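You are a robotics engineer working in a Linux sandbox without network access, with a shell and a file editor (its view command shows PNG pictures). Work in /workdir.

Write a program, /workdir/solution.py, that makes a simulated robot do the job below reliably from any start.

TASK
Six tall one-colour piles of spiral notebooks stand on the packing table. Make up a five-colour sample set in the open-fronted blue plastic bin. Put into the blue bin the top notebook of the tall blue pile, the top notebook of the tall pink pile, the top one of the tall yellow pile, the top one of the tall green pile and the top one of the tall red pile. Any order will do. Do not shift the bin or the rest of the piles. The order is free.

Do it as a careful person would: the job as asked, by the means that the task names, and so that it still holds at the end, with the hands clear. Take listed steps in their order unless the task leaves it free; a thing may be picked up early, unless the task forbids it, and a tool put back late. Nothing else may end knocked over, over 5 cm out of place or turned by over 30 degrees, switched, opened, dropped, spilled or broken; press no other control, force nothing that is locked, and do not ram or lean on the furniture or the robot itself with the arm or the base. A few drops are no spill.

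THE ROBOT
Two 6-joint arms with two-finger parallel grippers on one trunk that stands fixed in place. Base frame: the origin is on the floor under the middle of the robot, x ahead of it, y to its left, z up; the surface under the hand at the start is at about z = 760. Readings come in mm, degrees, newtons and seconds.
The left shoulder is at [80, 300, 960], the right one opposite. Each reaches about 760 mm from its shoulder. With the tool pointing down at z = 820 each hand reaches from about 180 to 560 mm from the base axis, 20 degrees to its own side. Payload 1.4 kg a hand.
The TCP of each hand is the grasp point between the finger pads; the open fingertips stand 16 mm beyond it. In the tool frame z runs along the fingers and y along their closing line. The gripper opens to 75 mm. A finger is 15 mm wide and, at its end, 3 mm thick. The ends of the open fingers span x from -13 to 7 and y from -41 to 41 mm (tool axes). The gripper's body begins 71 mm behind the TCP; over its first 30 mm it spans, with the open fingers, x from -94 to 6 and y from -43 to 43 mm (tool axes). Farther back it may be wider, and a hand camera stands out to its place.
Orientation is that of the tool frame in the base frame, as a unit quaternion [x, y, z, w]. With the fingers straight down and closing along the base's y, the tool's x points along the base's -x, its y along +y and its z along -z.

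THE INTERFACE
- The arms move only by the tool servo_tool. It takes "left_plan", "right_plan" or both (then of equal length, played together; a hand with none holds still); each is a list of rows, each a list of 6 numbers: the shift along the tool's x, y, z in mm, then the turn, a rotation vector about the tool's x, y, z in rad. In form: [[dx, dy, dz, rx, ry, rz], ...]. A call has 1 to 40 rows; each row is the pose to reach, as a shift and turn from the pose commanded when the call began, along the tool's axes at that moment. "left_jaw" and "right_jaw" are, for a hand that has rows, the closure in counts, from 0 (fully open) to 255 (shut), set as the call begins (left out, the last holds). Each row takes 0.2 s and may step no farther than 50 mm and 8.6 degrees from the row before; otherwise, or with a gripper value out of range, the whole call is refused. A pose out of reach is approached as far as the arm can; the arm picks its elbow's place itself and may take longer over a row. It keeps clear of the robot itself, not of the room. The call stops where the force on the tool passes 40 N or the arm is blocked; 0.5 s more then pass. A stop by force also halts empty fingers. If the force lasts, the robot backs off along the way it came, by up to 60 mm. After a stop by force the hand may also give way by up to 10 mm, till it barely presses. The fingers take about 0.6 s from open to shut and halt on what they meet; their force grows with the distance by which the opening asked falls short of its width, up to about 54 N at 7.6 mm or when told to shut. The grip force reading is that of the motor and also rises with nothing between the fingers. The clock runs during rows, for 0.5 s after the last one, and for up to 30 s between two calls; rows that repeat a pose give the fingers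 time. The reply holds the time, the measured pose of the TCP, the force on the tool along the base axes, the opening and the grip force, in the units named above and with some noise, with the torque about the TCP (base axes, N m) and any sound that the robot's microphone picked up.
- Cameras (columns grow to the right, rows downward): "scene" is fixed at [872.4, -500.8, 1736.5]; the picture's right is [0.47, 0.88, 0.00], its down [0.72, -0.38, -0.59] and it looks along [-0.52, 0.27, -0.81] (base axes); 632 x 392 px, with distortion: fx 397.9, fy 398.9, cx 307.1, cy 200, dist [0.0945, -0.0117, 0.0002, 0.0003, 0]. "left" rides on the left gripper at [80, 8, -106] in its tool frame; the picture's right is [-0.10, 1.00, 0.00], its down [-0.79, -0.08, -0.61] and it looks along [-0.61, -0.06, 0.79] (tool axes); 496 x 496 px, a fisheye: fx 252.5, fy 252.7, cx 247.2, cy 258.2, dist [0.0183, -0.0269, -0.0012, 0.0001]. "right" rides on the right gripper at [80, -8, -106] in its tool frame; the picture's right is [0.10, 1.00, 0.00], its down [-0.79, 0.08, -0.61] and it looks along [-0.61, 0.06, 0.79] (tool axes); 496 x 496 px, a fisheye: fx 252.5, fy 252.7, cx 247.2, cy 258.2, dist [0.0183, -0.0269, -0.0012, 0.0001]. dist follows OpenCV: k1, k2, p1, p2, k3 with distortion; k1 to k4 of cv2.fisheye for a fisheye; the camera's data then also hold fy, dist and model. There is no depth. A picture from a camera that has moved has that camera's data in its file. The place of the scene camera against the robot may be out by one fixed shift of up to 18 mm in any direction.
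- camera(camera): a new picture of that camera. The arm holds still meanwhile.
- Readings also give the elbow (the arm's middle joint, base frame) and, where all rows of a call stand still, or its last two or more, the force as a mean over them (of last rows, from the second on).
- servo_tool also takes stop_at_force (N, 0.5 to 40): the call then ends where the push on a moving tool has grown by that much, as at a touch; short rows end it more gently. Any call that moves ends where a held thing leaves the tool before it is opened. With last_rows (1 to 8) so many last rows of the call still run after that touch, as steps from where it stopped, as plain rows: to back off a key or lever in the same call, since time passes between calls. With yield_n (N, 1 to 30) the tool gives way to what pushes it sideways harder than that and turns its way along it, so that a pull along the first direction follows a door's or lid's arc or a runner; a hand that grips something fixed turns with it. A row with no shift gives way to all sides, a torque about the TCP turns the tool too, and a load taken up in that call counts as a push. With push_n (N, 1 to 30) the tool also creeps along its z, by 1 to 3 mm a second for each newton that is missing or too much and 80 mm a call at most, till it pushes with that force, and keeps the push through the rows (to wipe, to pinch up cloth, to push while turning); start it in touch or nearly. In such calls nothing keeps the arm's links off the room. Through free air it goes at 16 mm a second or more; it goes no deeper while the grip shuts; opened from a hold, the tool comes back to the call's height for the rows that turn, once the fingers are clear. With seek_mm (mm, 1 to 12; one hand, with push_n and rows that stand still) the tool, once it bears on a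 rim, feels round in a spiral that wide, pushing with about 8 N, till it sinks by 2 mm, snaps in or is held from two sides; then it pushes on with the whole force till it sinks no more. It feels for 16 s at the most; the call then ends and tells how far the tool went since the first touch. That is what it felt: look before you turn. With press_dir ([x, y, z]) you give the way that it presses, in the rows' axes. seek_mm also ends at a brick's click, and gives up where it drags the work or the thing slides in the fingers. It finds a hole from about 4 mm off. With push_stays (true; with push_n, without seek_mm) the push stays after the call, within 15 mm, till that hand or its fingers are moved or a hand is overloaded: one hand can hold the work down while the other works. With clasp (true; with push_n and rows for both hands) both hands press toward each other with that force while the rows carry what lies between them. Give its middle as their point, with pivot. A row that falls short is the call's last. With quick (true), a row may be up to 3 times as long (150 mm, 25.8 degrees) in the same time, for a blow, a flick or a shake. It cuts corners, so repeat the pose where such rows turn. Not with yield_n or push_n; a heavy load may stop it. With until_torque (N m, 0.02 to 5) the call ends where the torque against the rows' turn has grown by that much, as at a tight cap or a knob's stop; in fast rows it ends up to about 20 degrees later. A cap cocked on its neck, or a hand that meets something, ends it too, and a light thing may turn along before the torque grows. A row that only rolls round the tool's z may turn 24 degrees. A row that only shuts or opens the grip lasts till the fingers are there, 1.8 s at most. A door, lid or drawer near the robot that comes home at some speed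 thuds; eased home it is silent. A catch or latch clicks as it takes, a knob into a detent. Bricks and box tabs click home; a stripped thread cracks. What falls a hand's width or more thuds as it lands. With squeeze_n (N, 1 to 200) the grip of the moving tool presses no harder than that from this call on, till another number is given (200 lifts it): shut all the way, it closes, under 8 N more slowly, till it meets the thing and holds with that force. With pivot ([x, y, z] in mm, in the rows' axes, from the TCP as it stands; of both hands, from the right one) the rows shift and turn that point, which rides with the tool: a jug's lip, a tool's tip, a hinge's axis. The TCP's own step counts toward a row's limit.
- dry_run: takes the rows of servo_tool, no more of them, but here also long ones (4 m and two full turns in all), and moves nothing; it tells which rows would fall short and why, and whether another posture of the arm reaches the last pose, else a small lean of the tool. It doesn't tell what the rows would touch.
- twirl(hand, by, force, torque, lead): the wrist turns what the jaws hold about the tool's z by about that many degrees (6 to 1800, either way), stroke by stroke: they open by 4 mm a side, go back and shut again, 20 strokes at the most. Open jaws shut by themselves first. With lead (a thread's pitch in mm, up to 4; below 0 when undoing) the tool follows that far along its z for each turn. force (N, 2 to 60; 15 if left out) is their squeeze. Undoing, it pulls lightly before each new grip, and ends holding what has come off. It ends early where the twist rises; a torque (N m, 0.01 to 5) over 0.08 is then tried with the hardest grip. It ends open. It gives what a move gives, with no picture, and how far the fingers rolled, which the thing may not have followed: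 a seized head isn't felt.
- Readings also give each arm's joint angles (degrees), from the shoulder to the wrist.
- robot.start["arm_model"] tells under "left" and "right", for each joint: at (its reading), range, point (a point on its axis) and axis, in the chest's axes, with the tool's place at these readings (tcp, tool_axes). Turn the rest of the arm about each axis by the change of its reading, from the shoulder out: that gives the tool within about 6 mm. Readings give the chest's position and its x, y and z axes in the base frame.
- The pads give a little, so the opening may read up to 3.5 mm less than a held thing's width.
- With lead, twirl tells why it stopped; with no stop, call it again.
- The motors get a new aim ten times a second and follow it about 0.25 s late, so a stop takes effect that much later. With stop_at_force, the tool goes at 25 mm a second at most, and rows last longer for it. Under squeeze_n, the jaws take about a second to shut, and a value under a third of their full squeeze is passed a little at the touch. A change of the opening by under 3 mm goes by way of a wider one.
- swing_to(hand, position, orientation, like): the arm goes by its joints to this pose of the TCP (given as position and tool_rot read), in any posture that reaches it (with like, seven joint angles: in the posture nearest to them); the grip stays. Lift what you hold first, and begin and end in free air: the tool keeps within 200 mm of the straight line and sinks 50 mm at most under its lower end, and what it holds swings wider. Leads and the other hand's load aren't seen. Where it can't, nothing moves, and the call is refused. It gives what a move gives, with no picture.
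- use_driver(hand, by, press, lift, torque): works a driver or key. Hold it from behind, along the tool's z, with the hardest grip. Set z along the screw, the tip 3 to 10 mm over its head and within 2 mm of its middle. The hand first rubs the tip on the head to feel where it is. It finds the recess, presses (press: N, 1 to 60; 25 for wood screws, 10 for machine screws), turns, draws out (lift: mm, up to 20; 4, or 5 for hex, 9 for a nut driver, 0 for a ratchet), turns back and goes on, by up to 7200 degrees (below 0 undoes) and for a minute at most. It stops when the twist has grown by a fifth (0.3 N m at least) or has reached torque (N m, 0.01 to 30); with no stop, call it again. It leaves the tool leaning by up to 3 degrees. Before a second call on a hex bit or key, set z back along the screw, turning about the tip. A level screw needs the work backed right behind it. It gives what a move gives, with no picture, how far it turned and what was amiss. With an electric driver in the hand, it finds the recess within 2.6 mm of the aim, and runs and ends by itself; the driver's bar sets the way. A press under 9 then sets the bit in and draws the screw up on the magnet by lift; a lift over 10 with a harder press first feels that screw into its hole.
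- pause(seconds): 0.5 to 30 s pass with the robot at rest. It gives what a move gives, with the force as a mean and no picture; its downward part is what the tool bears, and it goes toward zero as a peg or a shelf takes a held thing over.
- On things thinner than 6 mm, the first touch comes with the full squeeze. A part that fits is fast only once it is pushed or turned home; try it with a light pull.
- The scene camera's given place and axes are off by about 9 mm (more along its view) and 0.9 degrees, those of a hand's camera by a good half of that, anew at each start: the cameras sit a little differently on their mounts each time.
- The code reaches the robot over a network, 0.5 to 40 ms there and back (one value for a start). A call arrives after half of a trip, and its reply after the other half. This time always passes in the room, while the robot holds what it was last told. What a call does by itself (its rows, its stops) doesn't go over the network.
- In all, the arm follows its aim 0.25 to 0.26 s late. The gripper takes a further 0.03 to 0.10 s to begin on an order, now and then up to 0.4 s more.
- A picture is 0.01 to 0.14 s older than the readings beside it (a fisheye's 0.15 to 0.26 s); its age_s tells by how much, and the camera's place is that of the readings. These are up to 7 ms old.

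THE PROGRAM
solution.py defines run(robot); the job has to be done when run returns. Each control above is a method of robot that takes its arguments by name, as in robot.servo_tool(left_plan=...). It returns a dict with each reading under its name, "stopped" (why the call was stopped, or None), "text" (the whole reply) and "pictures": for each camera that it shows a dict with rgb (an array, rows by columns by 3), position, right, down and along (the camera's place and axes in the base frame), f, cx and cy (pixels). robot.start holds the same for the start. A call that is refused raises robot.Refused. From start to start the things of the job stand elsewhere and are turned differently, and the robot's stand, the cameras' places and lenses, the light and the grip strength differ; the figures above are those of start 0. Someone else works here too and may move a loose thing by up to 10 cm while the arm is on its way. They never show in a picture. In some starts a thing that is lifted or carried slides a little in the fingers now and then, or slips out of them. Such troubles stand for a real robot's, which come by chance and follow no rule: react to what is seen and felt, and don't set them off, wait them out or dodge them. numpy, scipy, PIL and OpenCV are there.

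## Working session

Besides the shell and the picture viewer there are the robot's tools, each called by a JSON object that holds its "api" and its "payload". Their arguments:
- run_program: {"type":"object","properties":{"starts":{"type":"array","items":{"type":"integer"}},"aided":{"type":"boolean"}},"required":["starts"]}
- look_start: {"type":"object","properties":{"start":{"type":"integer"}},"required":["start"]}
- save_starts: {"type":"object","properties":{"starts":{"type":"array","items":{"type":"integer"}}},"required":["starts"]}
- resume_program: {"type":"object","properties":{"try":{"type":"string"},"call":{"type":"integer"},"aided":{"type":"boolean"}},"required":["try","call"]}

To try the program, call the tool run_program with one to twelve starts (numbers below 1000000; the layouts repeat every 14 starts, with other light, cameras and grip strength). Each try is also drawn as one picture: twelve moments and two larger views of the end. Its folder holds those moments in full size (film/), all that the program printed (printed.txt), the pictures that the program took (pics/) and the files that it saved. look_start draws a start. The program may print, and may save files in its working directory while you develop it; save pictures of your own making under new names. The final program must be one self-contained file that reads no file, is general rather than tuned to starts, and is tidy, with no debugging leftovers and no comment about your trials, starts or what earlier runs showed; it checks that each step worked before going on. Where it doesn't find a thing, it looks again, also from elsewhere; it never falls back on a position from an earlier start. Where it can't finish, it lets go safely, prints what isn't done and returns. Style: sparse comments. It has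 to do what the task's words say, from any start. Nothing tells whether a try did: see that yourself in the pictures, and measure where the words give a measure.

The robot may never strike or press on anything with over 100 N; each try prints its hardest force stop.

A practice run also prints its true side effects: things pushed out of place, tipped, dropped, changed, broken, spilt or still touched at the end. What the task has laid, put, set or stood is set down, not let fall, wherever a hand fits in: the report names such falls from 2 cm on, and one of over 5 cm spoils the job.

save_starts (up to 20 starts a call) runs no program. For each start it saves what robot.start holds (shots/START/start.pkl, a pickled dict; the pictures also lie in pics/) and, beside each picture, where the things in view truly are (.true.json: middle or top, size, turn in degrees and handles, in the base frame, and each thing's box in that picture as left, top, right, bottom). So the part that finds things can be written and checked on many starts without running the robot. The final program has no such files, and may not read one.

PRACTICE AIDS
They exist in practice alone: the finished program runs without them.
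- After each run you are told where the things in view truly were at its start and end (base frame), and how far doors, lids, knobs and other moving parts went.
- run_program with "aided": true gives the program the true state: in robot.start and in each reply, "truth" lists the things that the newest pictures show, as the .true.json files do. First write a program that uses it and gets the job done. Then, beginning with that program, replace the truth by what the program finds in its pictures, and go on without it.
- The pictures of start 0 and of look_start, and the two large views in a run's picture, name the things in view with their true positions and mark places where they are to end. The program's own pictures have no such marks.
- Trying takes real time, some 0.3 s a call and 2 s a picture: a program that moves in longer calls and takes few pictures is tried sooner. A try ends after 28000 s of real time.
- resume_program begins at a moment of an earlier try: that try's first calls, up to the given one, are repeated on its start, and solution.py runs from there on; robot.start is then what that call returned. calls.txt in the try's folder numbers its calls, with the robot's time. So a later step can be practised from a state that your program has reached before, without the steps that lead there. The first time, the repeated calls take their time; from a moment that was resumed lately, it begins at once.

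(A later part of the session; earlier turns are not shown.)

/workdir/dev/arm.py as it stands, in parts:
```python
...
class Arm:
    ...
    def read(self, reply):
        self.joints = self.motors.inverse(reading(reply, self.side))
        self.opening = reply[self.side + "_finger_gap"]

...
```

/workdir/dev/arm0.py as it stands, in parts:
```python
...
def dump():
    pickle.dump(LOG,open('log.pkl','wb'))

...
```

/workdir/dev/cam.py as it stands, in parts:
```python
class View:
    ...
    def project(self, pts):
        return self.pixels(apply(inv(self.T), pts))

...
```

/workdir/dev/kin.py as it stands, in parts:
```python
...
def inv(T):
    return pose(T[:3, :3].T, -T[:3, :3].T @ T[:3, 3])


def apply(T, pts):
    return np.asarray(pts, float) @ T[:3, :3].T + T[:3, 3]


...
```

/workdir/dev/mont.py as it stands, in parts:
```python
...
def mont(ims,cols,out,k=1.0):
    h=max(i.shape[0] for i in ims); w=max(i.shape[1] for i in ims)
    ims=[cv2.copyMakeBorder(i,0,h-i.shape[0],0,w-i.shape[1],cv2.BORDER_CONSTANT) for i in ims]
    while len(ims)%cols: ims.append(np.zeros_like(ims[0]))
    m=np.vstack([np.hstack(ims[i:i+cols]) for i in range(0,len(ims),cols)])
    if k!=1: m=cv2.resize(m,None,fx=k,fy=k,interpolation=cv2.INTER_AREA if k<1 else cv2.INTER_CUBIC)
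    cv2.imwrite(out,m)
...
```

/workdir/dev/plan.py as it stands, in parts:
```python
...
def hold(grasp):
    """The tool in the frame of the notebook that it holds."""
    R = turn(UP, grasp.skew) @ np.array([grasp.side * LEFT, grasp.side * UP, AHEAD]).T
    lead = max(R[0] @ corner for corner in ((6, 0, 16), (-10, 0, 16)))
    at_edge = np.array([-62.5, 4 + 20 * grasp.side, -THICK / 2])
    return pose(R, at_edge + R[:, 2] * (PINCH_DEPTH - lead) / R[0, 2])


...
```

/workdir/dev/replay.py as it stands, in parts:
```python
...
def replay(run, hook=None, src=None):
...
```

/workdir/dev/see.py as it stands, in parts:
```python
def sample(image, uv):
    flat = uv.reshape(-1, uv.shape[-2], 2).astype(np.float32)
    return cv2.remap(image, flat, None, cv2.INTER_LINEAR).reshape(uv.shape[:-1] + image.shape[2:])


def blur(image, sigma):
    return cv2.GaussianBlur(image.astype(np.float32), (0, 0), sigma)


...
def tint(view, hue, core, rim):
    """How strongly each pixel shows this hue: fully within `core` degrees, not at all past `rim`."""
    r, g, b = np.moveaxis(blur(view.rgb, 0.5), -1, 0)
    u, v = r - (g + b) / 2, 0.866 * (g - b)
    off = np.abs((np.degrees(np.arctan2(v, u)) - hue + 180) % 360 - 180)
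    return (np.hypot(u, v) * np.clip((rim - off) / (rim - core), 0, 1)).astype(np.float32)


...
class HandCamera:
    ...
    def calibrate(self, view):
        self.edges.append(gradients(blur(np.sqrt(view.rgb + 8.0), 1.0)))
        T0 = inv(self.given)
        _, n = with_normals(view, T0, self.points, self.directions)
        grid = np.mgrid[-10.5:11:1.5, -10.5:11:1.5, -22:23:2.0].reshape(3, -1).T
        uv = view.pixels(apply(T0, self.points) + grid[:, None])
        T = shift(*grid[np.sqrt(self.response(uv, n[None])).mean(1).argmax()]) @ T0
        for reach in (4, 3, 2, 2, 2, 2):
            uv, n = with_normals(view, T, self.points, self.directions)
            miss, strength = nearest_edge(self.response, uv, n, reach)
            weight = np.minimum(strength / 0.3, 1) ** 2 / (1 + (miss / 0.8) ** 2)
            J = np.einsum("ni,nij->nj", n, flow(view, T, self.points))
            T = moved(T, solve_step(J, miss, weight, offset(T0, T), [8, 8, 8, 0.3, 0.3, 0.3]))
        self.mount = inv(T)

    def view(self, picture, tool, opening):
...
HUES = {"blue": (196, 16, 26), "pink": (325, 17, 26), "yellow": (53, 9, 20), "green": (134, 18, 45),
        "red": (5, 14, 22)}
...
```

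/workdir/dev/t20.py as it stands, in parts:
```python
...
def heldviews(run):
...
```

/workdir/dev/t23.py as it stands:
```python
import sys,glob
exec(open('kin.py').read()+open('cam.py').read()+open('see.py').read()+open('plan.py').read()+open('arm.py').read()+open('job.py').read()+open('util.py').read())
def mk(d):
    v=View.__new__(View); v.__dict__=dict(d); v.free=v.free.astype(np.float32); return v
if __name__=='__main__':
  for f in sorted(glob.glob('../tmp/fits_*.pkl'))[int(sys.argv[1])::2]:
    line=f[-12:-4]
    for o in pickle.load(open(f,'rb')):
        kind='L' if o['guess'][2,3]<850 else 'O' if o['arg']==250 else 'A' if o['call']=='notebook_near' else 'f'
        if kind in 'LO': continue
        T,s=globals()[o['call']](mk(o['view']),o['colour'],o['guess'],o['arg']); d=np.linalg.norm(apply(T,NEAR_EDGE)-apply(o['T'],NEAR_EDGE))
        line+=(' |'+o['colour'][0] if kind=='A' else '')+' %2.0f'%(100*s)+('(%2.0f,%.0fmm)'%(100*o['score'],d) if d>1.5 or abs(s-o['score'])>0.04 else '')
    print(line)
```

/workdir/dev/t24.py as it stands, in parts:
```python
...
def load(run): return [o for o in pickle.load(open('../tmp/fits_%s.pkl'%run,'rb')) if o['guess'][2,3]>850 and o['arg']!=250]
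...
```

View /workdir/tmp/a.png

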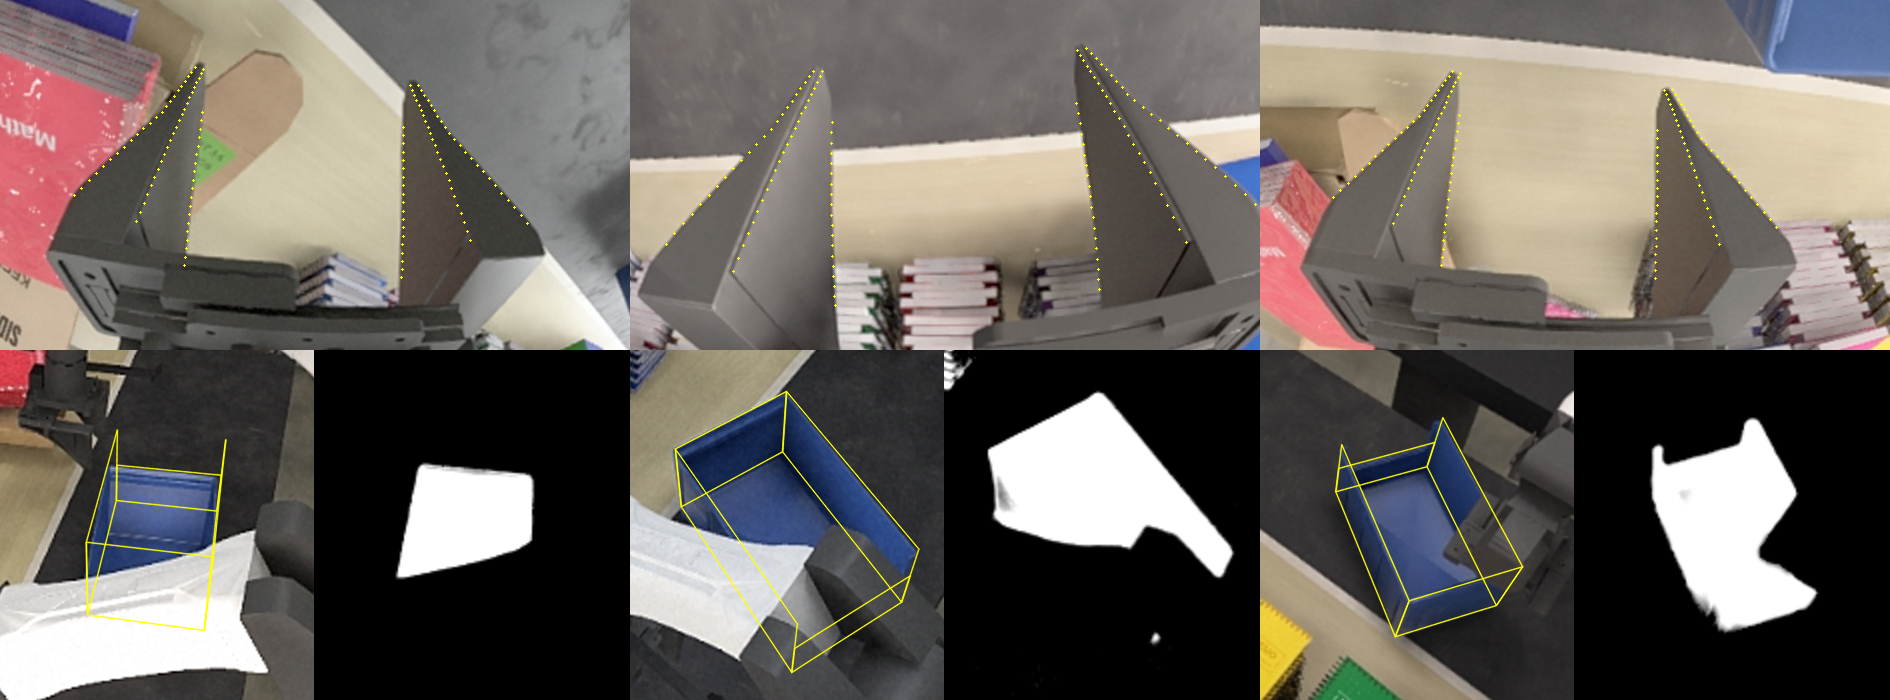

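```bash
cd /workdir/dev && sed -i 's/np.mgrid\[-10.5:11:1.5, -10.5:11:1.5, -22:23:2.0\]/np.mgrid[-13.5:14:1.5, -13.5:14:1.5, -30:31:2.0]/' see.py && cat > t27.py <<'EOF'
__name__='x'; exec(open('t20.py').read())
import sys
def strip(v,g):
    B=inv(hold(g)); y=41 if g.side>0 else -35; y2=-35 if g.side>0 else 41
    pts=np.r_[np.linspace([110,y,-4],[-62.5,y,-4],110),np.linspace([-62.5,y,-4],[-62.5,y2+(y2-y)*0.6,-4],130)]
    S=np.stack([sample(v.rgb,v.project(apply(B,pts+[0,0,d]))[None])[0] for d in (-2,-1,0,1,2)]).mean(0)
    return S.astype(np.uint8)[:,::-1]
cols=[]
for run in sys.argv[1:]:
    H=heldviews(run); c=[]
    for k in sorted({h[1] for h in H}):
        for h in H:
            if h[1]==k: c+= [strip(h[4],h[3])]*9
        c+=[np.tile(np.uint8([0,0,255]),(240,1))]*2
    cols.append(np.stack(c,1))
mont(cols,4,'../tmp/a.png',1.8)
EOF
python3 t27.py 010_start2 010_start5 010_start6 010_start8 010_start9 010_start12 009_start0 009_start7
```

```text
(no output)
```

View /workdir/tmp/a.png

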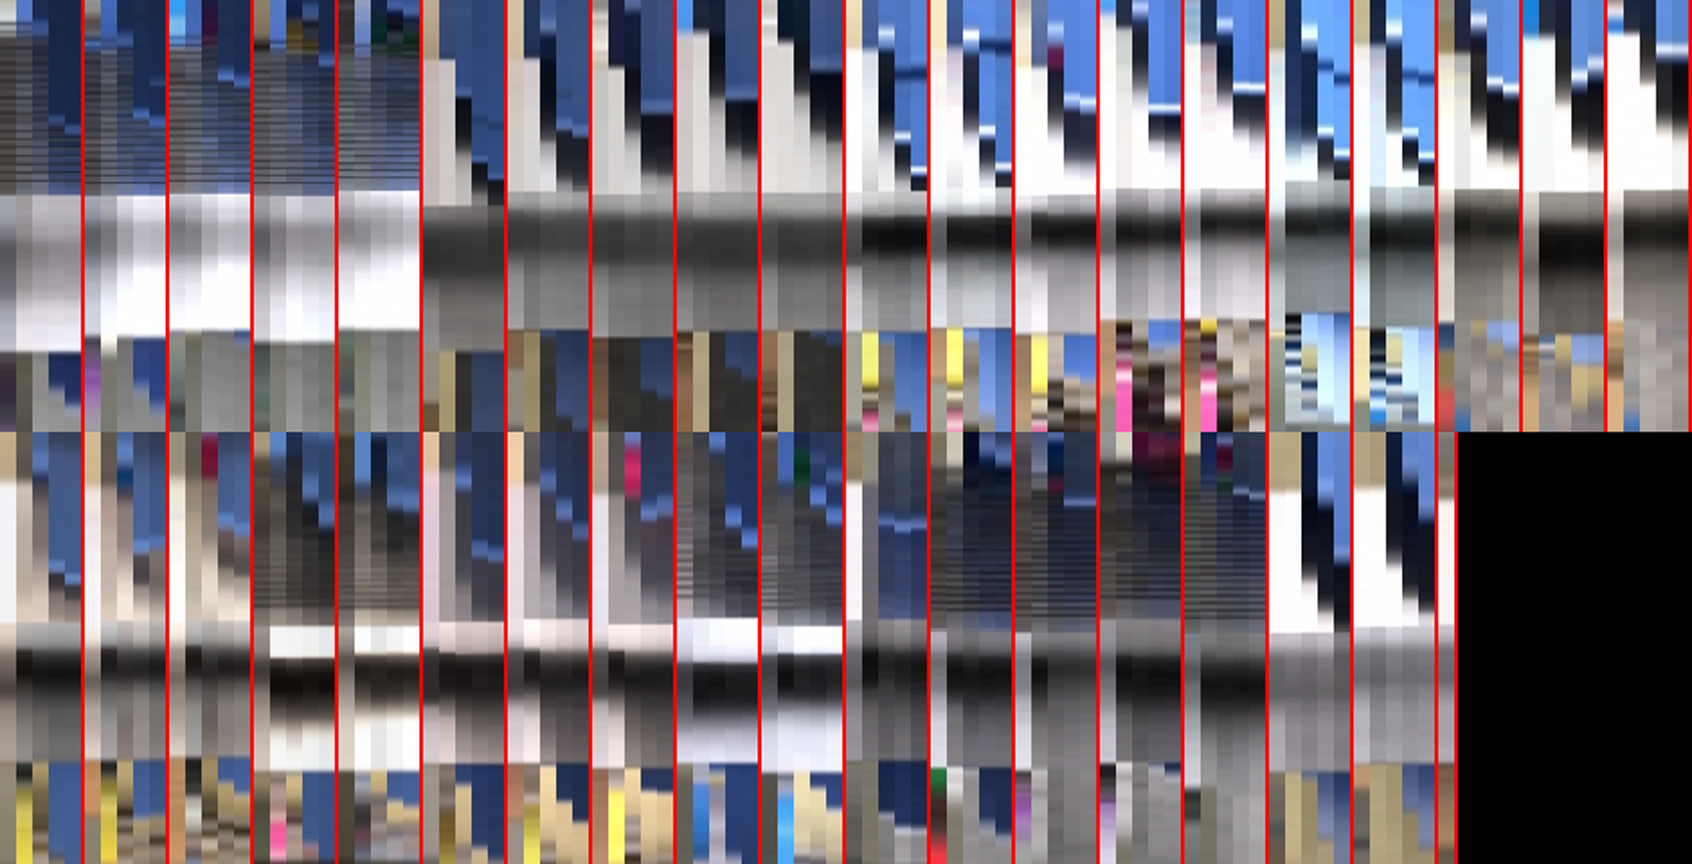

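```bash
cd /workdir/dev && cat > collect2.py <<'EOF'
import replay, pickle, sys, numpy as np
for run in sys.argv[1:]:
    out=[]
    def hook(G,r):
        f=G['bin_near']
        def g(view,guess,radius):
            T,s=f(view,guess,radius); d=dict(view.__dict__); d['free']=d['free']>0.5
            out.append(dict(i=r.i,view=d,guess=guess,arg=radius,T=T,score=s,who=sys._getframe(1).f_code.co_name)); return T,s
        G['bin_near']=g
    replay.replay(run,hook); pickle.dump(out,open('/workdir/tmp/bins_%s.pkl'%run,'wb'))
EOF
(python3 collect2.py 010_start6 010_start12 009_start0 010_start13 & python3 collect2.py 010_start2 010_start8 010_start9 010_start5 ; wait) 2>&1 | tail -3
cat >> see.py <<'EOF'


def area_in_bin(view, colour, bin_):
    """Square centimetres of this cover colour that show within the bin."""
    grid = np.mgrid[-110:111:4.0, -68:69:4.0, 25:26].reshape(3, -1).T
    uv = view.project(apply(bin_, grid))[None]
    strength = tint(view, *HUES[colour]) / (blur(view.rgb, 0.5).max(-1) + 25)
    return 0.16 * float((sample(strength * view.free, uv) > 0.33).sum())
EOF
cat > t28.py <<'EOF'
__name__='x'; exec(open('t23.py').read())
for f in sorted(glob.glob('../tmp/bins_*.pkl')):
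    O=pickle.load(open(f,'rb')); line=f[-11:-4]+' empty '+' '.join('%.0f'%area_in_bin(mk(O[0]['view']),c,O[0]['T']) for c in HUES)
    for o in O:
        if o['who']=='place': line+=' | '+' '.join('%3.0f'%area_in_bin(mk(o['view']),c,o['T']) for c in HUES)
    print(line, ' minscore %.2f'%min(o['score'] for o in O))
EOF
python3 t28.py
```

```text
end Setback('lost sight of the notebook')
_start0 empty 0 0 0 0 0 |  63   0   0   0   0 |   3  83   0   0   0 |   2   9  92   0   1 |   4   1   8  91   0 |   1   3   7  19  97  minscore 0.62
start12 empty 0 0 0 0 0 |  82   0   0   0   0 |   0  94   0   0   0 |   0   0 102   0   0 |   6   0  73  81   0 |   0   4  75  16  85  minscore 0.73
start13 empty 0 0 0 0 0 |  65   0   0   0   0  minscore 0.82
_start2 empty 0 0 0 0 0 |  64   0   0   0   0 |   0  90   0   0   0 |   0   0  92   0   0 |   4   1   0  89   0 |   0   2   0   2  87  minscore 0.74
_start5 empty 0 0 0 0 0 |  77   0   0   0   0 |   1  89   0   0   0 |   0   1  99   0   1 |   3   0   9  86   0 |   0   1   0   0 105  minscore 0.82
_start6 empty 0 0 0 0 0 |  64   0   0   0   0 |   0  79   0   0   0 |   0   1 101   0   0 |   1   0  10  79   0 |   0   0   0   0 111  minscore 0.76
_start8 empty 0 0 0 0 0 |  94   0   0   0   0 |   0  77   0   0   0 |   0   7 102   0   3 |   2   0  24  86   0 |   0   0   0   0 111  minscore 0.71
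_start9 empty 0 0 0 0 0 |  76   0   0   0   0 |   0  90   0   0   0 |   0   1  87   0   2 |   4   0  67  83   0 |   0   2  74   2  85  minscore 0.67
```

```bash
cd /workdir/dev; wc -l *.py; cat build.sh; cat job.py
```

```text
    99 arm.py
    54 arm0.py
    72 arm1.py
    51 cam.py
    15 collect.py
    10 collect2.py
    41 dbg.py
    32 e1.py
    66 e2.py
   201 job.py
   174 job1.py
   130 kin.py
    10 mont.py
     8 old_tool_axes.py
   190 plan.py
    36 replay.py
   351 see.py
     8 show.py
    33 t1.py
    24 t10.py
    24 t11.py
     5 t12.py
    18 t13.py
    36 t14.py
    19 t15.py
    16 t16.py
    20 t17.py
     9 t18.py
    21 t19.py
    14 t2.py
    26 t20.py
    12 t21.py
    19 t22.py
    13 t23.py
    13 t24.py
    10 t25.py
    12 t26.py
    16 t27.py
     6 t28.py
     7 t3.py
    23 t4.py
    32 t5.py
    18 t6.py
    15 t7.py
    54 t8.py
    13 t9.py
    28 util.py
  2104 total
cd /workdir/dev
if [ "$1" = final ]; then cat kin.py cam.py see.py plan.py arm.py job.py | python3 strip.py > ../solution.py
else cat kin.py cam.py see.py plan.py arm.py job.py dbg.py > ../solution.py; fi


PILE_TOP = 912.0


def side_by_side(A, B):
    x, y, _ = apply(inv(A), B[:3, 3])
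    return 70 < abs(y) < 560 and abs(x) < 25 + 0.12 * abs(y) and gap(levelled(A), levelled(B))[1] < 21


def find_piles(view):
    """The top notebook of each pile in the scene picture; those that stand in one row count more."""
    found = {c: notebook_places(view, c, (550, 0), 700, [PILE_TOP], range(-90, 91, 10), 3) for c in HUES}

    def merit(colour, score, T):
        beside = [max([s for s, other in found[c] if side_by_side(T, other)], default=0) for c in HUES if c != colour]
        return score + 0.3 * sum(beside)

    best = {c: max([(merit(c, s, T), T) for s, T in found[c]], key=lambda f: f[0], default=(0, None)) for c in HUES}
    return {c: T for c, (score, T) in best.items() if score > 1.0}


def notebook_near(view, colour, guess, radius):
    x, y, z = guess[:3, 3]
    headings = heading_of(guess) + np.array([-10, 0, 10])
    places = notebook_places(view, colour, (x, y), radius, z + np.array([-28, -14, 0, 14, 28]), headings, 3)
    fits = [fit_notebook(view, colour, T, [30, 30, 30, 5, 5, 10]) for _, T in places]
    fits = [(T, score - 0.02 * max(0, gap(T, levelled(T))[1] - 7)) for T, score in fits]
    return max(fits, key=lambda fit: fit[1], default=(guess, 0.0))


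def bin_near(view, guess, radius):
    steps = np.arange(-radius, radius + 1, 45)
    T, score = best_bin(view, [guess @ shift(x, y) for x in steps for y in steps], [30, 30, 12, 3, 3, 10])
    if radius and T is not None:
        again = [standing(T) @ spin(UP, deg) for deg in (-12, 0, 12)]
        T, score = best_bin(view, again + [T], [30, 30, 12, 3, 3, 10])
    return T, score


def standing(bin_):
    return pose(turn(UP, heading_of(bin_)), [bin_[0, 3], bin_[1, 3], BENCH])


class Job:
    def __init__(self, robot):
        self.robot = robot
        self.arms = [Arm(robot, "left"), Arm(robot, "right")]
        self.active = None
        self.bin, self.books, self.stack, self.done = None, {}, [], []

    def scene(self):
        return View(self.robot.camera(camera="scene")["pictures"]["scene"])

    def boxes(self):
        return pile_boxes(self.books.values()) + [CHEST]

    def travel(self, arm, goal, grip=None):
        if self.active not in (None, arm):
            self.travel(self.active, self.active.rest)
        self.active = arm
        balls = OPEN_HAND if grip is None else np.vstack([SHUT_HAND, carried(inv(grip), BOOK_BALLS)])
        arm.travel(goal, balls, self.boxes() + [TABLES, bin_block(self.bin, 20)])

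    def survey(self):
        view = View(self.robot.start["pictures"]["scene"])
        self.bin = standing(best_bin(view, bin_guesses(view), [60, 60, 10, 1, 1, 40])[0])
        self.books = find_piles(view)
        self.from_afar = set(self.books)
        for arm in self.arms:
            arm.glide(shift(0, 0, 90) @ arm.now)
            self.travel(arm, arm.rest)
            self.active = None

    def choose(self, book):
        """The arm, grasp and placing that suit both this notebook and the bin best."""
        boxes, places = self.boxes(), {}
        best, least = None, np.inf
        for (base, grasp), arm in product(GRASPS, self.arms):
            base += 1.5 * (self.active not in (None, arm))
            if base >= least:
                continue
            cost = base + pick_cost(arm.kin, book, grasp, boxes + [bin_block(self.bin, 20)])
            key = arm, grasp.side, grasp.skew
            if cost < least and key not in places:
                places[key] = best_place(arm.kin, self.bin, self.stack, hold(grasp), boxes, least - base)
            if cost < least and places[key][0] and cost + places[key][2] < least:
                best, least = (arm, grasp, places[key][1]), cost + places[key][2]
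        if best is None:
            raise Setback("no arm reaches both the notebook and the bin")
        note("choose", best[0].side, best[1], least)
        return best

    def see_bin(self, arm, guess, radius):
        view = arm.look()
        T, score = bin_near(view, guess, radius)
        note("bin", score, offset(guess, T) if T is not None else None)
        if score < 0.5:
            raise Setback("the bin is not where it seemed to be")
        same = not arm.sightings or (gap(T, guess)[0] < 40 and gap(T, guess)[1] < 12)
        T = arm.learn(T, self.bin if same else standing(T), np.array([20, 20, 4, 2, 2, 4]))
        self.bin = standing(T)
        note("   bias", arm.kin.bias, offset(self.bin, T))
        return T

    def approach(self, colour):
        for _ in range(4):
            guess = self.books[colour]
            arm, grasp, placing = self.choose(guess)
            if not arm.sightings:
                self.travel(arm, shift(0, 0, 20) @ placing.hover)
                self.see_bin(arm, self.bin, 90)
                continue
            self.travel(arm, pick_poses(guess, grasp).above)
            view = arm.look()
            book, score = notebook_near(view, colour, guess, 60)
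            note("above", colour, arm.side, grasp, score, offset(guess, book))
            if score < 0.5:
                raise Setback("the notebook is not where it seemed to be")
            book = arm.learn(book, guess, np.array([20, 20, 12, 3, 3, 5]))
            view.T = arm.now @ arm.camera.mount
            note("   bias", arm.kin.bias, offset(guess, book), book[:3, 3])
            if colour in self.from_afar:
                for other in self.from_afar:
                    self.books[other] = shift(*(book - guess)[:2, 3]) @ self.books[other]
                self.from_afar.remove(colour)
            self.books[colour] = levelled(book)
            for other in HUES.keys() - self.books.keys():
                T, score = notebook_near(view, other, levelled(book), 250)
                note("other", other, score, T[:3, 3])
                if score > 0.55 and side_by_side(book, T):
                    self.books[other] = levelled(T)
            if gap(guess, book)[0] < 50 and pick_cost(arm.kin, book, grasp, [bin_block(self.bin, 10)]) < 7:
                return arm, grasp, book
        raise Setback("no steady view of the notebook")

    def pick(self, colour):
        arm, grasp, book = self.approach(colour)
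        for stage, within in (("before", 4), ("edge", 2), ("under", 2)):
            goal = getattr(pick_poses(book, grasp), stage)
            arm.settle(goal, within, step=20 if stage == "before" else 8)
            seen, score = fit_notebook(arm.look(), colour, book, [10, 10, 10, 3, 3, 4])
            note(stage, score, offset(book, seen), offset(goal, arm.now))
            if score < 0.55:
                raise Setback("lost sight of the notebook")
            book = seen
        poses = pick_poses(book, grasp)
        arm.settle(poses.under, 2.5, step=8)
        arm.settle(poses.shut, 3, step=8)
        arm.grip(255)
        note("gap", arm.opening)
        if not arm.holds():
            raise Setback("the pinch missed")
        arm.glide(poses.lifted, poses.away, step=15)
        held(arm, "away")
        return arm, hold(grasp)

    def place(self, arm, grip, colour):
        lean, poses, _ = best_place(arm.kin, self.bin, self.stack, grip, self.boxes())
        note(lean, len(poses.lay))
        self.travel(arm, poses.hover, grip)
        bin_ = self.see_bin(arm, self.bin, 90)
        lean, poses, cost = best_place(arm.kin, bin_, self.stack, grip, self.boxes())
        note(lean, cost, len(poses.lay))
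        arm.settle(poses.hover, 6)
        arm.settle(poses.low, 5, tries=3)
        bin_ = self.see_bin(arm, bin_, 0)
        poses = place_poses(arm.kin, bin_, self.stack, grip, lean, self.boxes())[0] or poses
        arm.settle(shift(0, 0, 16) @ poses.down, 3, step=10, tries=3)
        arm.glide(shift(0, 0, 6) @ poses.down, step=4)
        lag = arm.lag
        held(arm, "near")
        arm.glide(poses.deepest, step=3)
        note("deepest", (arm.now - poses.down)[:3, 3], poses.lying[2, 3] + 750)
        held(arm, "down")
        arm.glide(poses.loose, step=4, lag=lag, jaw=200)
        held(arm, "loose")
        arm.grip(0, 3)
        note("opened", offset(poses.loose, arm.now))
        if poses.lay:
            arm.glide(*poses.lay, step=8)
            note("laid", offset(poses.lay[-1], arm.now))
            held(arm, "laid")
        arm.glide(*poses.out, step=15)
        view = arm.look()
        bin_, score = bin_near(view, bin_, 0)
        T, score = notebook_near(view, colour, bin_ @ poses.lying, 40)
        note("lying", score, offset(poses.lying, inv(bin_) @ T), poses.lying[:3, 3], len(poses.lay))
        self.stack.append(shift(15 * lean.way) @ poses.lying)


def run(robot):
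    job = Job(robot)
    job.survey()
    left = list(HUES)
    while left:
        colour = next(c for c in left if c in job.books)
        left.remove(colour)
        arm, grip = job.pick(colour)
        job.place(arm, grip, colour)
    job.travel(job.active, job.active.rest)
```

```bash
cd /workdir/dev; cat arm.py; cat dbg.py
```

```text
class Setback(Exception):
    """A step did not work out."""


class Arm:
    """Follows the commanded joints (`aim`) and the measured ones (`joints`); soft joints keep the two apart."""

    def __init__(self, robot, side):
        self.robot, self.side = robot, side
        self.motors, self.kin = Kinematics(side), Kinematics(side)
        self.read(robot.start)
        self.aim = self.joints
        self.camera = HandCamera(robot.start["pictures"][side], self.now)
        self.camera.view(robot.start["pictures"][side], self.now, self.opening)
        self.sightings, self.way_back = [], []

    @property
    def now(self):
        return self.kin.forward(self.joints)

    @property
    def lag(self):
        return self.aim - self.joints

    @property
    def rest(self):
        return self.kin.forward(np.array([30 if self.side == "left" else -30, -5, 95, 60, 0, 0]))

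    def read(self, reply):
        self.joints = self.motors.inverse(reading(reply, self.side))
        self.opening = reply[self.side + "_finger_gap"]

    def holds(self):
        return 5.5 < self.opening < 11

    def play(self, path, jaw=None):
        for first in range(0, len(path), 40):
            part = np.clip(path[first:first + 40], Kinematics.LOW + 0.5, Kinematics.HIGH - 0.5)
            start, lag = inv(self.motors.forward(self.aim)), self.lag
            rows = [six(start @ self.motors.forward(q)).tolist() for q in part]
            order = {self.side + "_plan": rows} | ({} if jaw is None else {self.side + "_jaw": jaw})
            try:
                reply = self.robot.servo_tool(**order)
            except self.robot.Refused as refusal:
                raise Setback(f"the {self.side} arm refused a move: {refusal}") from None
            self.read(reply)
            self.aim = self.joints + np.clip(lag, -2, 2) if reply["stopped"] else part[-1]
            if reply["stopped"]:
                raise Setback(f"the {self.side} arm stopped: {reply['stopped']}")

    def grip(self, jaw, rows=4):
        self.play([self.aim] * rows, jaw)

    def glide(self, *goals, step=20.0, lag=None, jaw=None):
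        """Straight lines through the goals, allowing for the present lag unless another is given."""
        lag = self.lag if lag is None else lag
        path = [self.kin.forward(self.aim - lag)]
        for goal in goals:
            start = path[-1]
            far, angle = gap(start, goal)
            rows = int(max(far / step, angle / 5)) + 1
            path += [between(start, goal, (i + 1) / rows) for i in range(rows)]
        self.play([self.kin.inverse(T) + lag for T in path[1:] + path[-1:]], jaw)

    def settle(self, goal, within, step=20.0, tries=5):
        for _ in range(tries):
            if max(gap(self.now, goal)) < within:
                return
            self.glide(goal, step=step)
        if gap(self.now, goal)[0] > within + 4:
            raise Setback(f"the {self.side} arm does not get where it should")

    def travel(self, goal, balls, boxes):
        for rise in (0, 30, 40):
            if rise:
                self.glide(shift(0, 0, rise) @ self.now)
            path = route(self.kin, self.joints, self.kin.inverse(goal), balls, boxes)
            if path is not None:
                return self.play(np.array(path + path[-1:]) + self.lag)
        raise Setback(f"the {self.side} arm has no clear way")

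    def look(self):
        picture = self.robot.camera(camera=self.side)["pictures"][self.side]
        self.joints = self.motors.inverse(View(picture).T @ inv(self.camera.given))
        return self.camera.view(picture, self.now, self.opening)

    def learn(self, seen, expected, spread):
        """Refits the joints' bias to things seen where they are roughly known; gives `seen` under the new bias."""
        relative = inv(self.now) @ seen
        self.sightings.append((self.joints, relative, expected, spread))

        def misses(bias):
            each = [offset(known, self.motors.forward(q + bias) @ T) / s for q, T, known, s in self.sightings]
            return np.concatenate(each + [bias / 3])

        self.kin.bias = least_squares(misses, self.kin.bias, bounds=(-8, 8), loss="soft_l1").x
        return self.now @ relative


import pickle, traceback, time
np.set_printoptions(precision=1, suppress=True, linewidth=200)
LOG = []; WALL=[0,0]; T0=time.time()
def note(*a):
    print(file=open('notes.txt','a'), *[('%.2f' % x if isinstance(x, float) else tuple(x) if isinstance(x, tuple) else x) for x in a], flush=True)
def held(arm, tag):
    arm.look(); r = LOG[-1][1]
    for u in r.get('truth', []):
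        if u['name'] == 'spiral notebook' and 10 < u['tilt'] < 170: note('  true', tag, u['centre'], u['tilt'], u['foot_top_z'], apply(inv(arm.now), u['centre']))
class Spy:
    def __init__(self, robot): self.robot, self.start, self.Refused = robot, robot.start, robot.Refused
    def servo_tool(self, **k):
        t=time.time(); r = self.robot.servo_tool(**k); WALL[0]+=time.time()-t; LOG.append(('move', dict({a: b for a, b in r.items() if a != 'pictures'}, order=k)))
        for a in r:
            if 'reach' in a or 'sound' in a or 'heard' in a: note('!!', r['t'], a, r[a])
        if r['stopped']: note('!! STOP', r['t'], r['stopped'])
        return r
    def camera(self, **k):
        t=time.time(); r = self.robot.camera(**k); WALL[1]+=time.time()-t; LOG.append(('look', r))
        for u in r.get('truth', []):
            if u['name'] == 'parts bin':
                key = (u['centre'], u['yaw'])
                if key != getattr(self, 'bin', None): note('  true bin', key)
                self.bin = key
        return r
_play = Arm.play
def play(self, *a):
    try: return _play(self, *a)
    finally: LOG[-1][1].update(aim=self.aim, joints=self.joints, side=self.side)
Arm.play = play
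_run = run
def run(robot):
    spy = Spy(robot)
    try: _run(spy)
    except Exception as e:
        note(traceback.format_exc()); print(repr(e))
        for c in ('scene', 'left', 'right'): spy.camera(camera=c)
    note('wall', time.time()-T0, WALL, time.process_time())
    pickle.dump([('start', robot.start)] + LOG, open('log.pkl', 'wb'))
```

```bash
cd /workdir/dev; cat plan.py
```

```text
PINCH_DEPTH, FINGER_TRAVEL, LAYER = 15.5, 33.5, 10.0
NEAR_EDGE, FAR_END = np.array([-62.5, 0.0, -THICK]), np.array([62.5, 0.0, -THICK / 2])
BOOK_BALLS = np.array([(x, y, -4, 5) for x in (-58, -20, 20, 58) for y in (-37, 0, 37)], float)
CHEST = (np.eye(4), np.array([-150.0, -420, 0]), np.array([175.0, 420, 885]))
TABLES = (np.eye(4), np.array([0.0, -1500, 0]), np.array([1500.0, 1500, 825]))

# side: 1 with the camera away from the spiral; pitch: fingers against the cover; skew: fingers within its plane.
Grasp = namedtuple("Grasp", "side pitch skew")
# way: 1 with the foot toward the bin's back wall; swerve: off the bin's axis; face: 1 with the cover up.
Lean = namedtuple("Lean", "way swerve pitch face")
Pick = namedtuple("Pick", "above before edge under shut lifted away")
Place = namedtuple("Place", "hover low down deepest loose lay out lying")


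def hand_balls(opening):
    y = opening / 2
    finger = [(4, y + 2, 13, 3), (-10, y + 2, 13, 3), (1, y + 4, -5, 5), (-25, y + 4, -5, 5), (-1, y + 8, -25, 8),
              (-44, y + 8, -25, 8), (-1, y + 13, -42, 8), (-66, y + 13, -42, 8)]
    finger = np.array(finger + [(x, y + 21, z, 6) for x in (-88, -44, 1) for z in (-56, -68)])
    body = [(x, v, z, 8) for x in (-86, -44, -2) for v in (-37, 37) for z in (-79, -97)]
    behind = [(-44, 0, -115, 37), (-44, 0, -166, 42), (80, 0, -106, 26), (48, 0, -122, 15), (15, 0, -135, 15)]
    return np.vstack([finger, finger * [1, -1, 1, 1], body, behind])


OPEN_HAND, SHUT_HAND = hand_balls(75), hand_balls(THICK)


def carried(T, balls):
    return np.column_stack([apply(T, balls[:, :3]), balls[:, 3]])


def room(kin, tools, balls, boxes):
    """The least distance in mm from the hand and wrist to any box over these tool poses."""
    every = []
    for T in tools:
        _, elbow, pitch, wrist, across, _ = kin.frames(kin.inverse(T))
        joints = [pitch, 0.75 * pitch + 0.25 * elbow, wrist - 35 * across, wrist - 70 * across]
        every += [carried(T, balls), np.column_stack([joints, [42, 38, 38, 38]])]
    every, least = np.vstack(every), np.inf
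    for frame, low, high in boxes:
        p = apply(inv(frame), every[:, :3])
        d = np.maximum(low - p, p - high)
        least = min(least, (np.linalg.norm(np.maximum(d, 0), axis=1) + np.minimum(d.max(1), 0) - every[:, 3]).min())
    return least


def bin_block(bin_, spare):
    return bin_, np.array([-118 - spare, -75 - spare, -50]), np.array([118 + spare, 75 + spare, BIN_TALL])


def bin_sides(bin_):
    spans = [((-118, 69.5, -50), (150, 130, BIN_TALL)), ((-118, -130, -50), (150, -69.5, BIN_TALL)),
             ((111, -75, -50), (170, 75, BIN_TALL)), ((99, -75, 105), (170, 75, BIN_TALL)),
             ((-135, -75, -50), (-110, 75, BIN_LIP))]
    return [(bin_, np.array(low), np.array(high)) for low, high in spans]


def pile_boxes(books):
    """Keep-out boxes for the piles and for whatever stands beyond the ends of their row."""
    books = [levelled(T) for T in books]
    boxes = [(T, np.array([-62.5, -45, -300]), np.array([100, 55, 2])) for T in books]
    order = sorted(books, key=lambda T: apply(inv(books[0]), T[:3, 3])[1])
    for T, s in ((order[0], -1), (order[-1], 1)):
        for near, beside, top in ((-55, 75, 30), (-165, 185, 30)):
            ends = sorted([s * beside, s * 600])
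            boxes.append((T, np.array([near, ends[0], -300]), np.array([200, ends[1], top])))
    return boxes


def hold(grasp):
    """The tool in the frame of the notebook that it holds."""
    R = turn(UP, grasp.skew) @ np.array([grasp.side * LEFT, grasp.side * UP, AHEAD]).T
    lead = max(R[0] @ corner for corner in ((6, 0, 16), (-10, 0, 16)))
    at_edge = np.array([-62.5, 4 + 20 * grasp.side, -THICK / 2])
    return pose(R, at_edge + R[:, 2] * (PINCH_DEPTH - lead) / R[0, 2])


def pick_poses(book, grasp):
    """The lower finger goes under the overhang, tips the notebook up about its far edge and pinches it."""
    tipped, grip = spin(LEFT, grasp.pitch, NEAR_EDGE), hold(grasp)
    under = shift(0, 0, -8) @ tipped @ shift(0, 0, FINGER_TRAVEL) @ grip
    raised = np.radians(grasp.pitch + 4)
    shut = shift(LENGTH * (1 - np.cos(raised)), 0, LENGTH * np.sin(raised)) @ tipped @ grip
    return Pick(*[book @ T for T in (shift(-50, 0, 85) @ under, shift(-38, 0, 0) @ under, shift(-20, 0, 0) @ under,
                                     under, shut, shift(-8, 0, 22) @ shut, shift(-60, 0, 55) @ shut)])


def pick_cost(kin, book, grasp, boxes):
    poses = pick_poses(book, grasp)
    reach = min(kin.margin(T) for T in poses)
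    if reach < 3:
        return np.inf
    space = min(room(kin, [poses.above, poses.before], OPEN_HAND, boxes),
                room(kin, [poses.under], OPEN_HAND[OPEN_HAND[:, 2] < -20], boxes))
    return np.inf if space < 0 else 0.5 * max(0, 12 - reach) + 0.4 * max(0, 15 - space)


def place_poses(kin, bin_, stack, grip, lean, boxes):
    """Stands the notebook on its far end in the bin, then lets its near end down on the lower finger.

    `stack` holds the notebooks that lie there, in the bin's frame. Gives the poses and a cost.
    """
    flip = spin(AHEAD, 0 if lean.face > 0 else 180)
    ends = [lean.way * T[0, 3] + 62.5 for T in stack]
    ahead = min([90 - 0.7 * abs(lean.swerve)] + [end - 12 for end in ends[-1:] if end > 70])
    level, lowest = (BIN_FLOOR + LAYER * sum(end + doubt > ahead for end in ends) for doubt in (10, -10))
    lying = shift(lean.way * (ahead - 62.5), 0, level) @ spin(UP, (0 if lean.way > 0 else 180) + lean.swerve)
    foot = bin_ @ lying @ shift(62.5, 0, 0)

    def leaning(pitch, height):
        return foot @ shift(0, 0, height + 4) @ spin(LEFT, pitch) @ flip @ shift(*-FAR_END) @ grip

    def centring(T, limit):
        return bin_[:3, 1] * np.clip(-apply(inv(bin_) @ T, [-44, 0, -61])[1], -limit, limit)

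    aside = centring(leaning(lean.pitch, 0), 12 * max(0, 1 - abs(lean.swerve) / 15))
    down, low = shift(*aside) @ leaning(lean.pitch, 0), shift(*aside / 2) @ leaning(lean.pitch, 35)
    deepest = shift(*bin_[:3, 2] * (lowest - level - 6)) @ down
    reach = min(kin.margin(down), kin.margin(low))
    if reach < 3:
        return None, np.inf
    hovers = [shift(*-15 * foot[:3, 0]) @ leaning(lean.pitch - flatter, BIN_TALL - level + 22)
              for flatter in (0, 8, 16, 24, 32)]
    hover = max(hovers, key=lambda T: min(kin.margin(T), 12))
    entry = [between(hover, low, share) for share in (0, 0.25, 0.5, 0.75, 1)] + [down]
    reach = min(reach, *[kin.margin(T) for T in entry[:4]])
    if reach < 3:
        return None, np.inf
    axis, _, normal = (foot @ spin(LEFT, lean.pitch))[:3, :3].T
    loose = shift(*8 * axis + centring(down, 8)) @ down
    boxes = boxes + bin_sides(bin_)
    space = min(room(kin, entry, np.vstack([SHUT_HAND, carried(inv(grip), BOOK_BALLS)]), boxes),
                room(kin, [loose], OPEN_HAND, boxes) - 3)
    if space < 4:
        return None, np.inf

    def near_end(pitch):
        return (foot @ spin(LEFT, pitch))[:3, 0] * -LENGTH

    lay, out, drop = [], [shift(*-38 * axis) @ loose], near_end(lean.pitch - 15)[2]
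    for pitch in np.arange(lean.pitch - 20, 7, -5):
        end = near_end(pitch)
        overlap = np.clip((end[2] - 14) / -axis[2], 8, 22)
        T = shift(*end - near_end(lean.pitch) + FINGER_TRAVEL * normal + (overlap - PINCH_DEPTH) * axis) @ down
        T = shift(*centring(T, 14)) @ T
        free = shift(*-(overlap + 14) * axis) @ T
        risen = shift(0, 0, max(10, bin_[2, 3] + BIN_TALL + 15 - free[2, 3])) @ free
        if min(kin.margin(P) for P in (T, free, risen)) < 2 or room(kin, [T, free, risen], OPEN_HAND, boxes) < 13:
            break
        lay, out, drop = lay + [T], [free, risen], end[2]
    cost = 0.5 * max(0, 12 - reach) + 0.6 * max(0, 14 - space) + 0.06 * drop + 0.1 * (level - lowest)
    lying = shift(*aside @ bin_[:3, :3]) @ lying @ shift(0, 0, 6) @ flip @ shift(0, 0, 4)
    return Place(hover, low, down, deepest, loose, lay, out + [hover], lying), cost


GRASPS = sorted((0.2 * abs(pitch - 25) + 0.15 * abs(skew) + 0.003 * skew ** 2, Grasp(side, pitch, skew))
                for side, pitch, skew in product((1, -1), (15, 20, 25, 30, 35), (0, 10, -10, 20, -20, 30, -30)))
LEANS = sorted((0.15 * abs(swerve) + 0.06 * abs(pitch - 58) + 3 * (face < 0), Lean(way, swerve, pitch, face))
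               for way, swerve, pitch, face in product((1, -1), (0, 8, -8, 16, -16, 24, -24),
                                                       (42, 50, 58, 66, 74), (1, -1)))


def best_place(kin, bin_, stack, grip, boxes, limit=np.inf):
    best = None, None, limit
    for base, lean in LEANS:
        if base >= best[2]:
            break
        poses, cost = place_poses(kin, bin_, stack, grip, lean, boxes)
        if base + cost < best[2]:
            best = lean, poses, base + cost
    return best


def route(kin, start, goal, balls, boxes):
    """A path through joint space, arched as much as it takes to stay clear."""
    needed = min(25, room(kin, [kin.forward(start), kin.forward(goal)], balls, boxes) - 2)
    for arch in (0, 5, 10, 16, 24, 32):
        def joints(share):
            q = start + (goal - start) * share + np.sin(np.pi * share) * np.array([0, -arch, 0, 0, 0, 0])
            return np.clip(q, kin.LOW, kin.HIGH)

        path = [kin.forward(joints(share)) for share in np.linspace(0, 1, 25)]
        if room(kin, path, balls, boxes) >= needed:
            steps = np.array([gap(A, B) for A, B in zip(path, path[1:])]).max(0)
            rows = int(np.ceil(1.5 * 24 * max(steps[0] / 40, steps[1] / 7))) + 1
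            t = np.arange(1, rows + 1) / rows
            return [joints(share) for share in t * t * (3 - 2 * t)]
    return None
```

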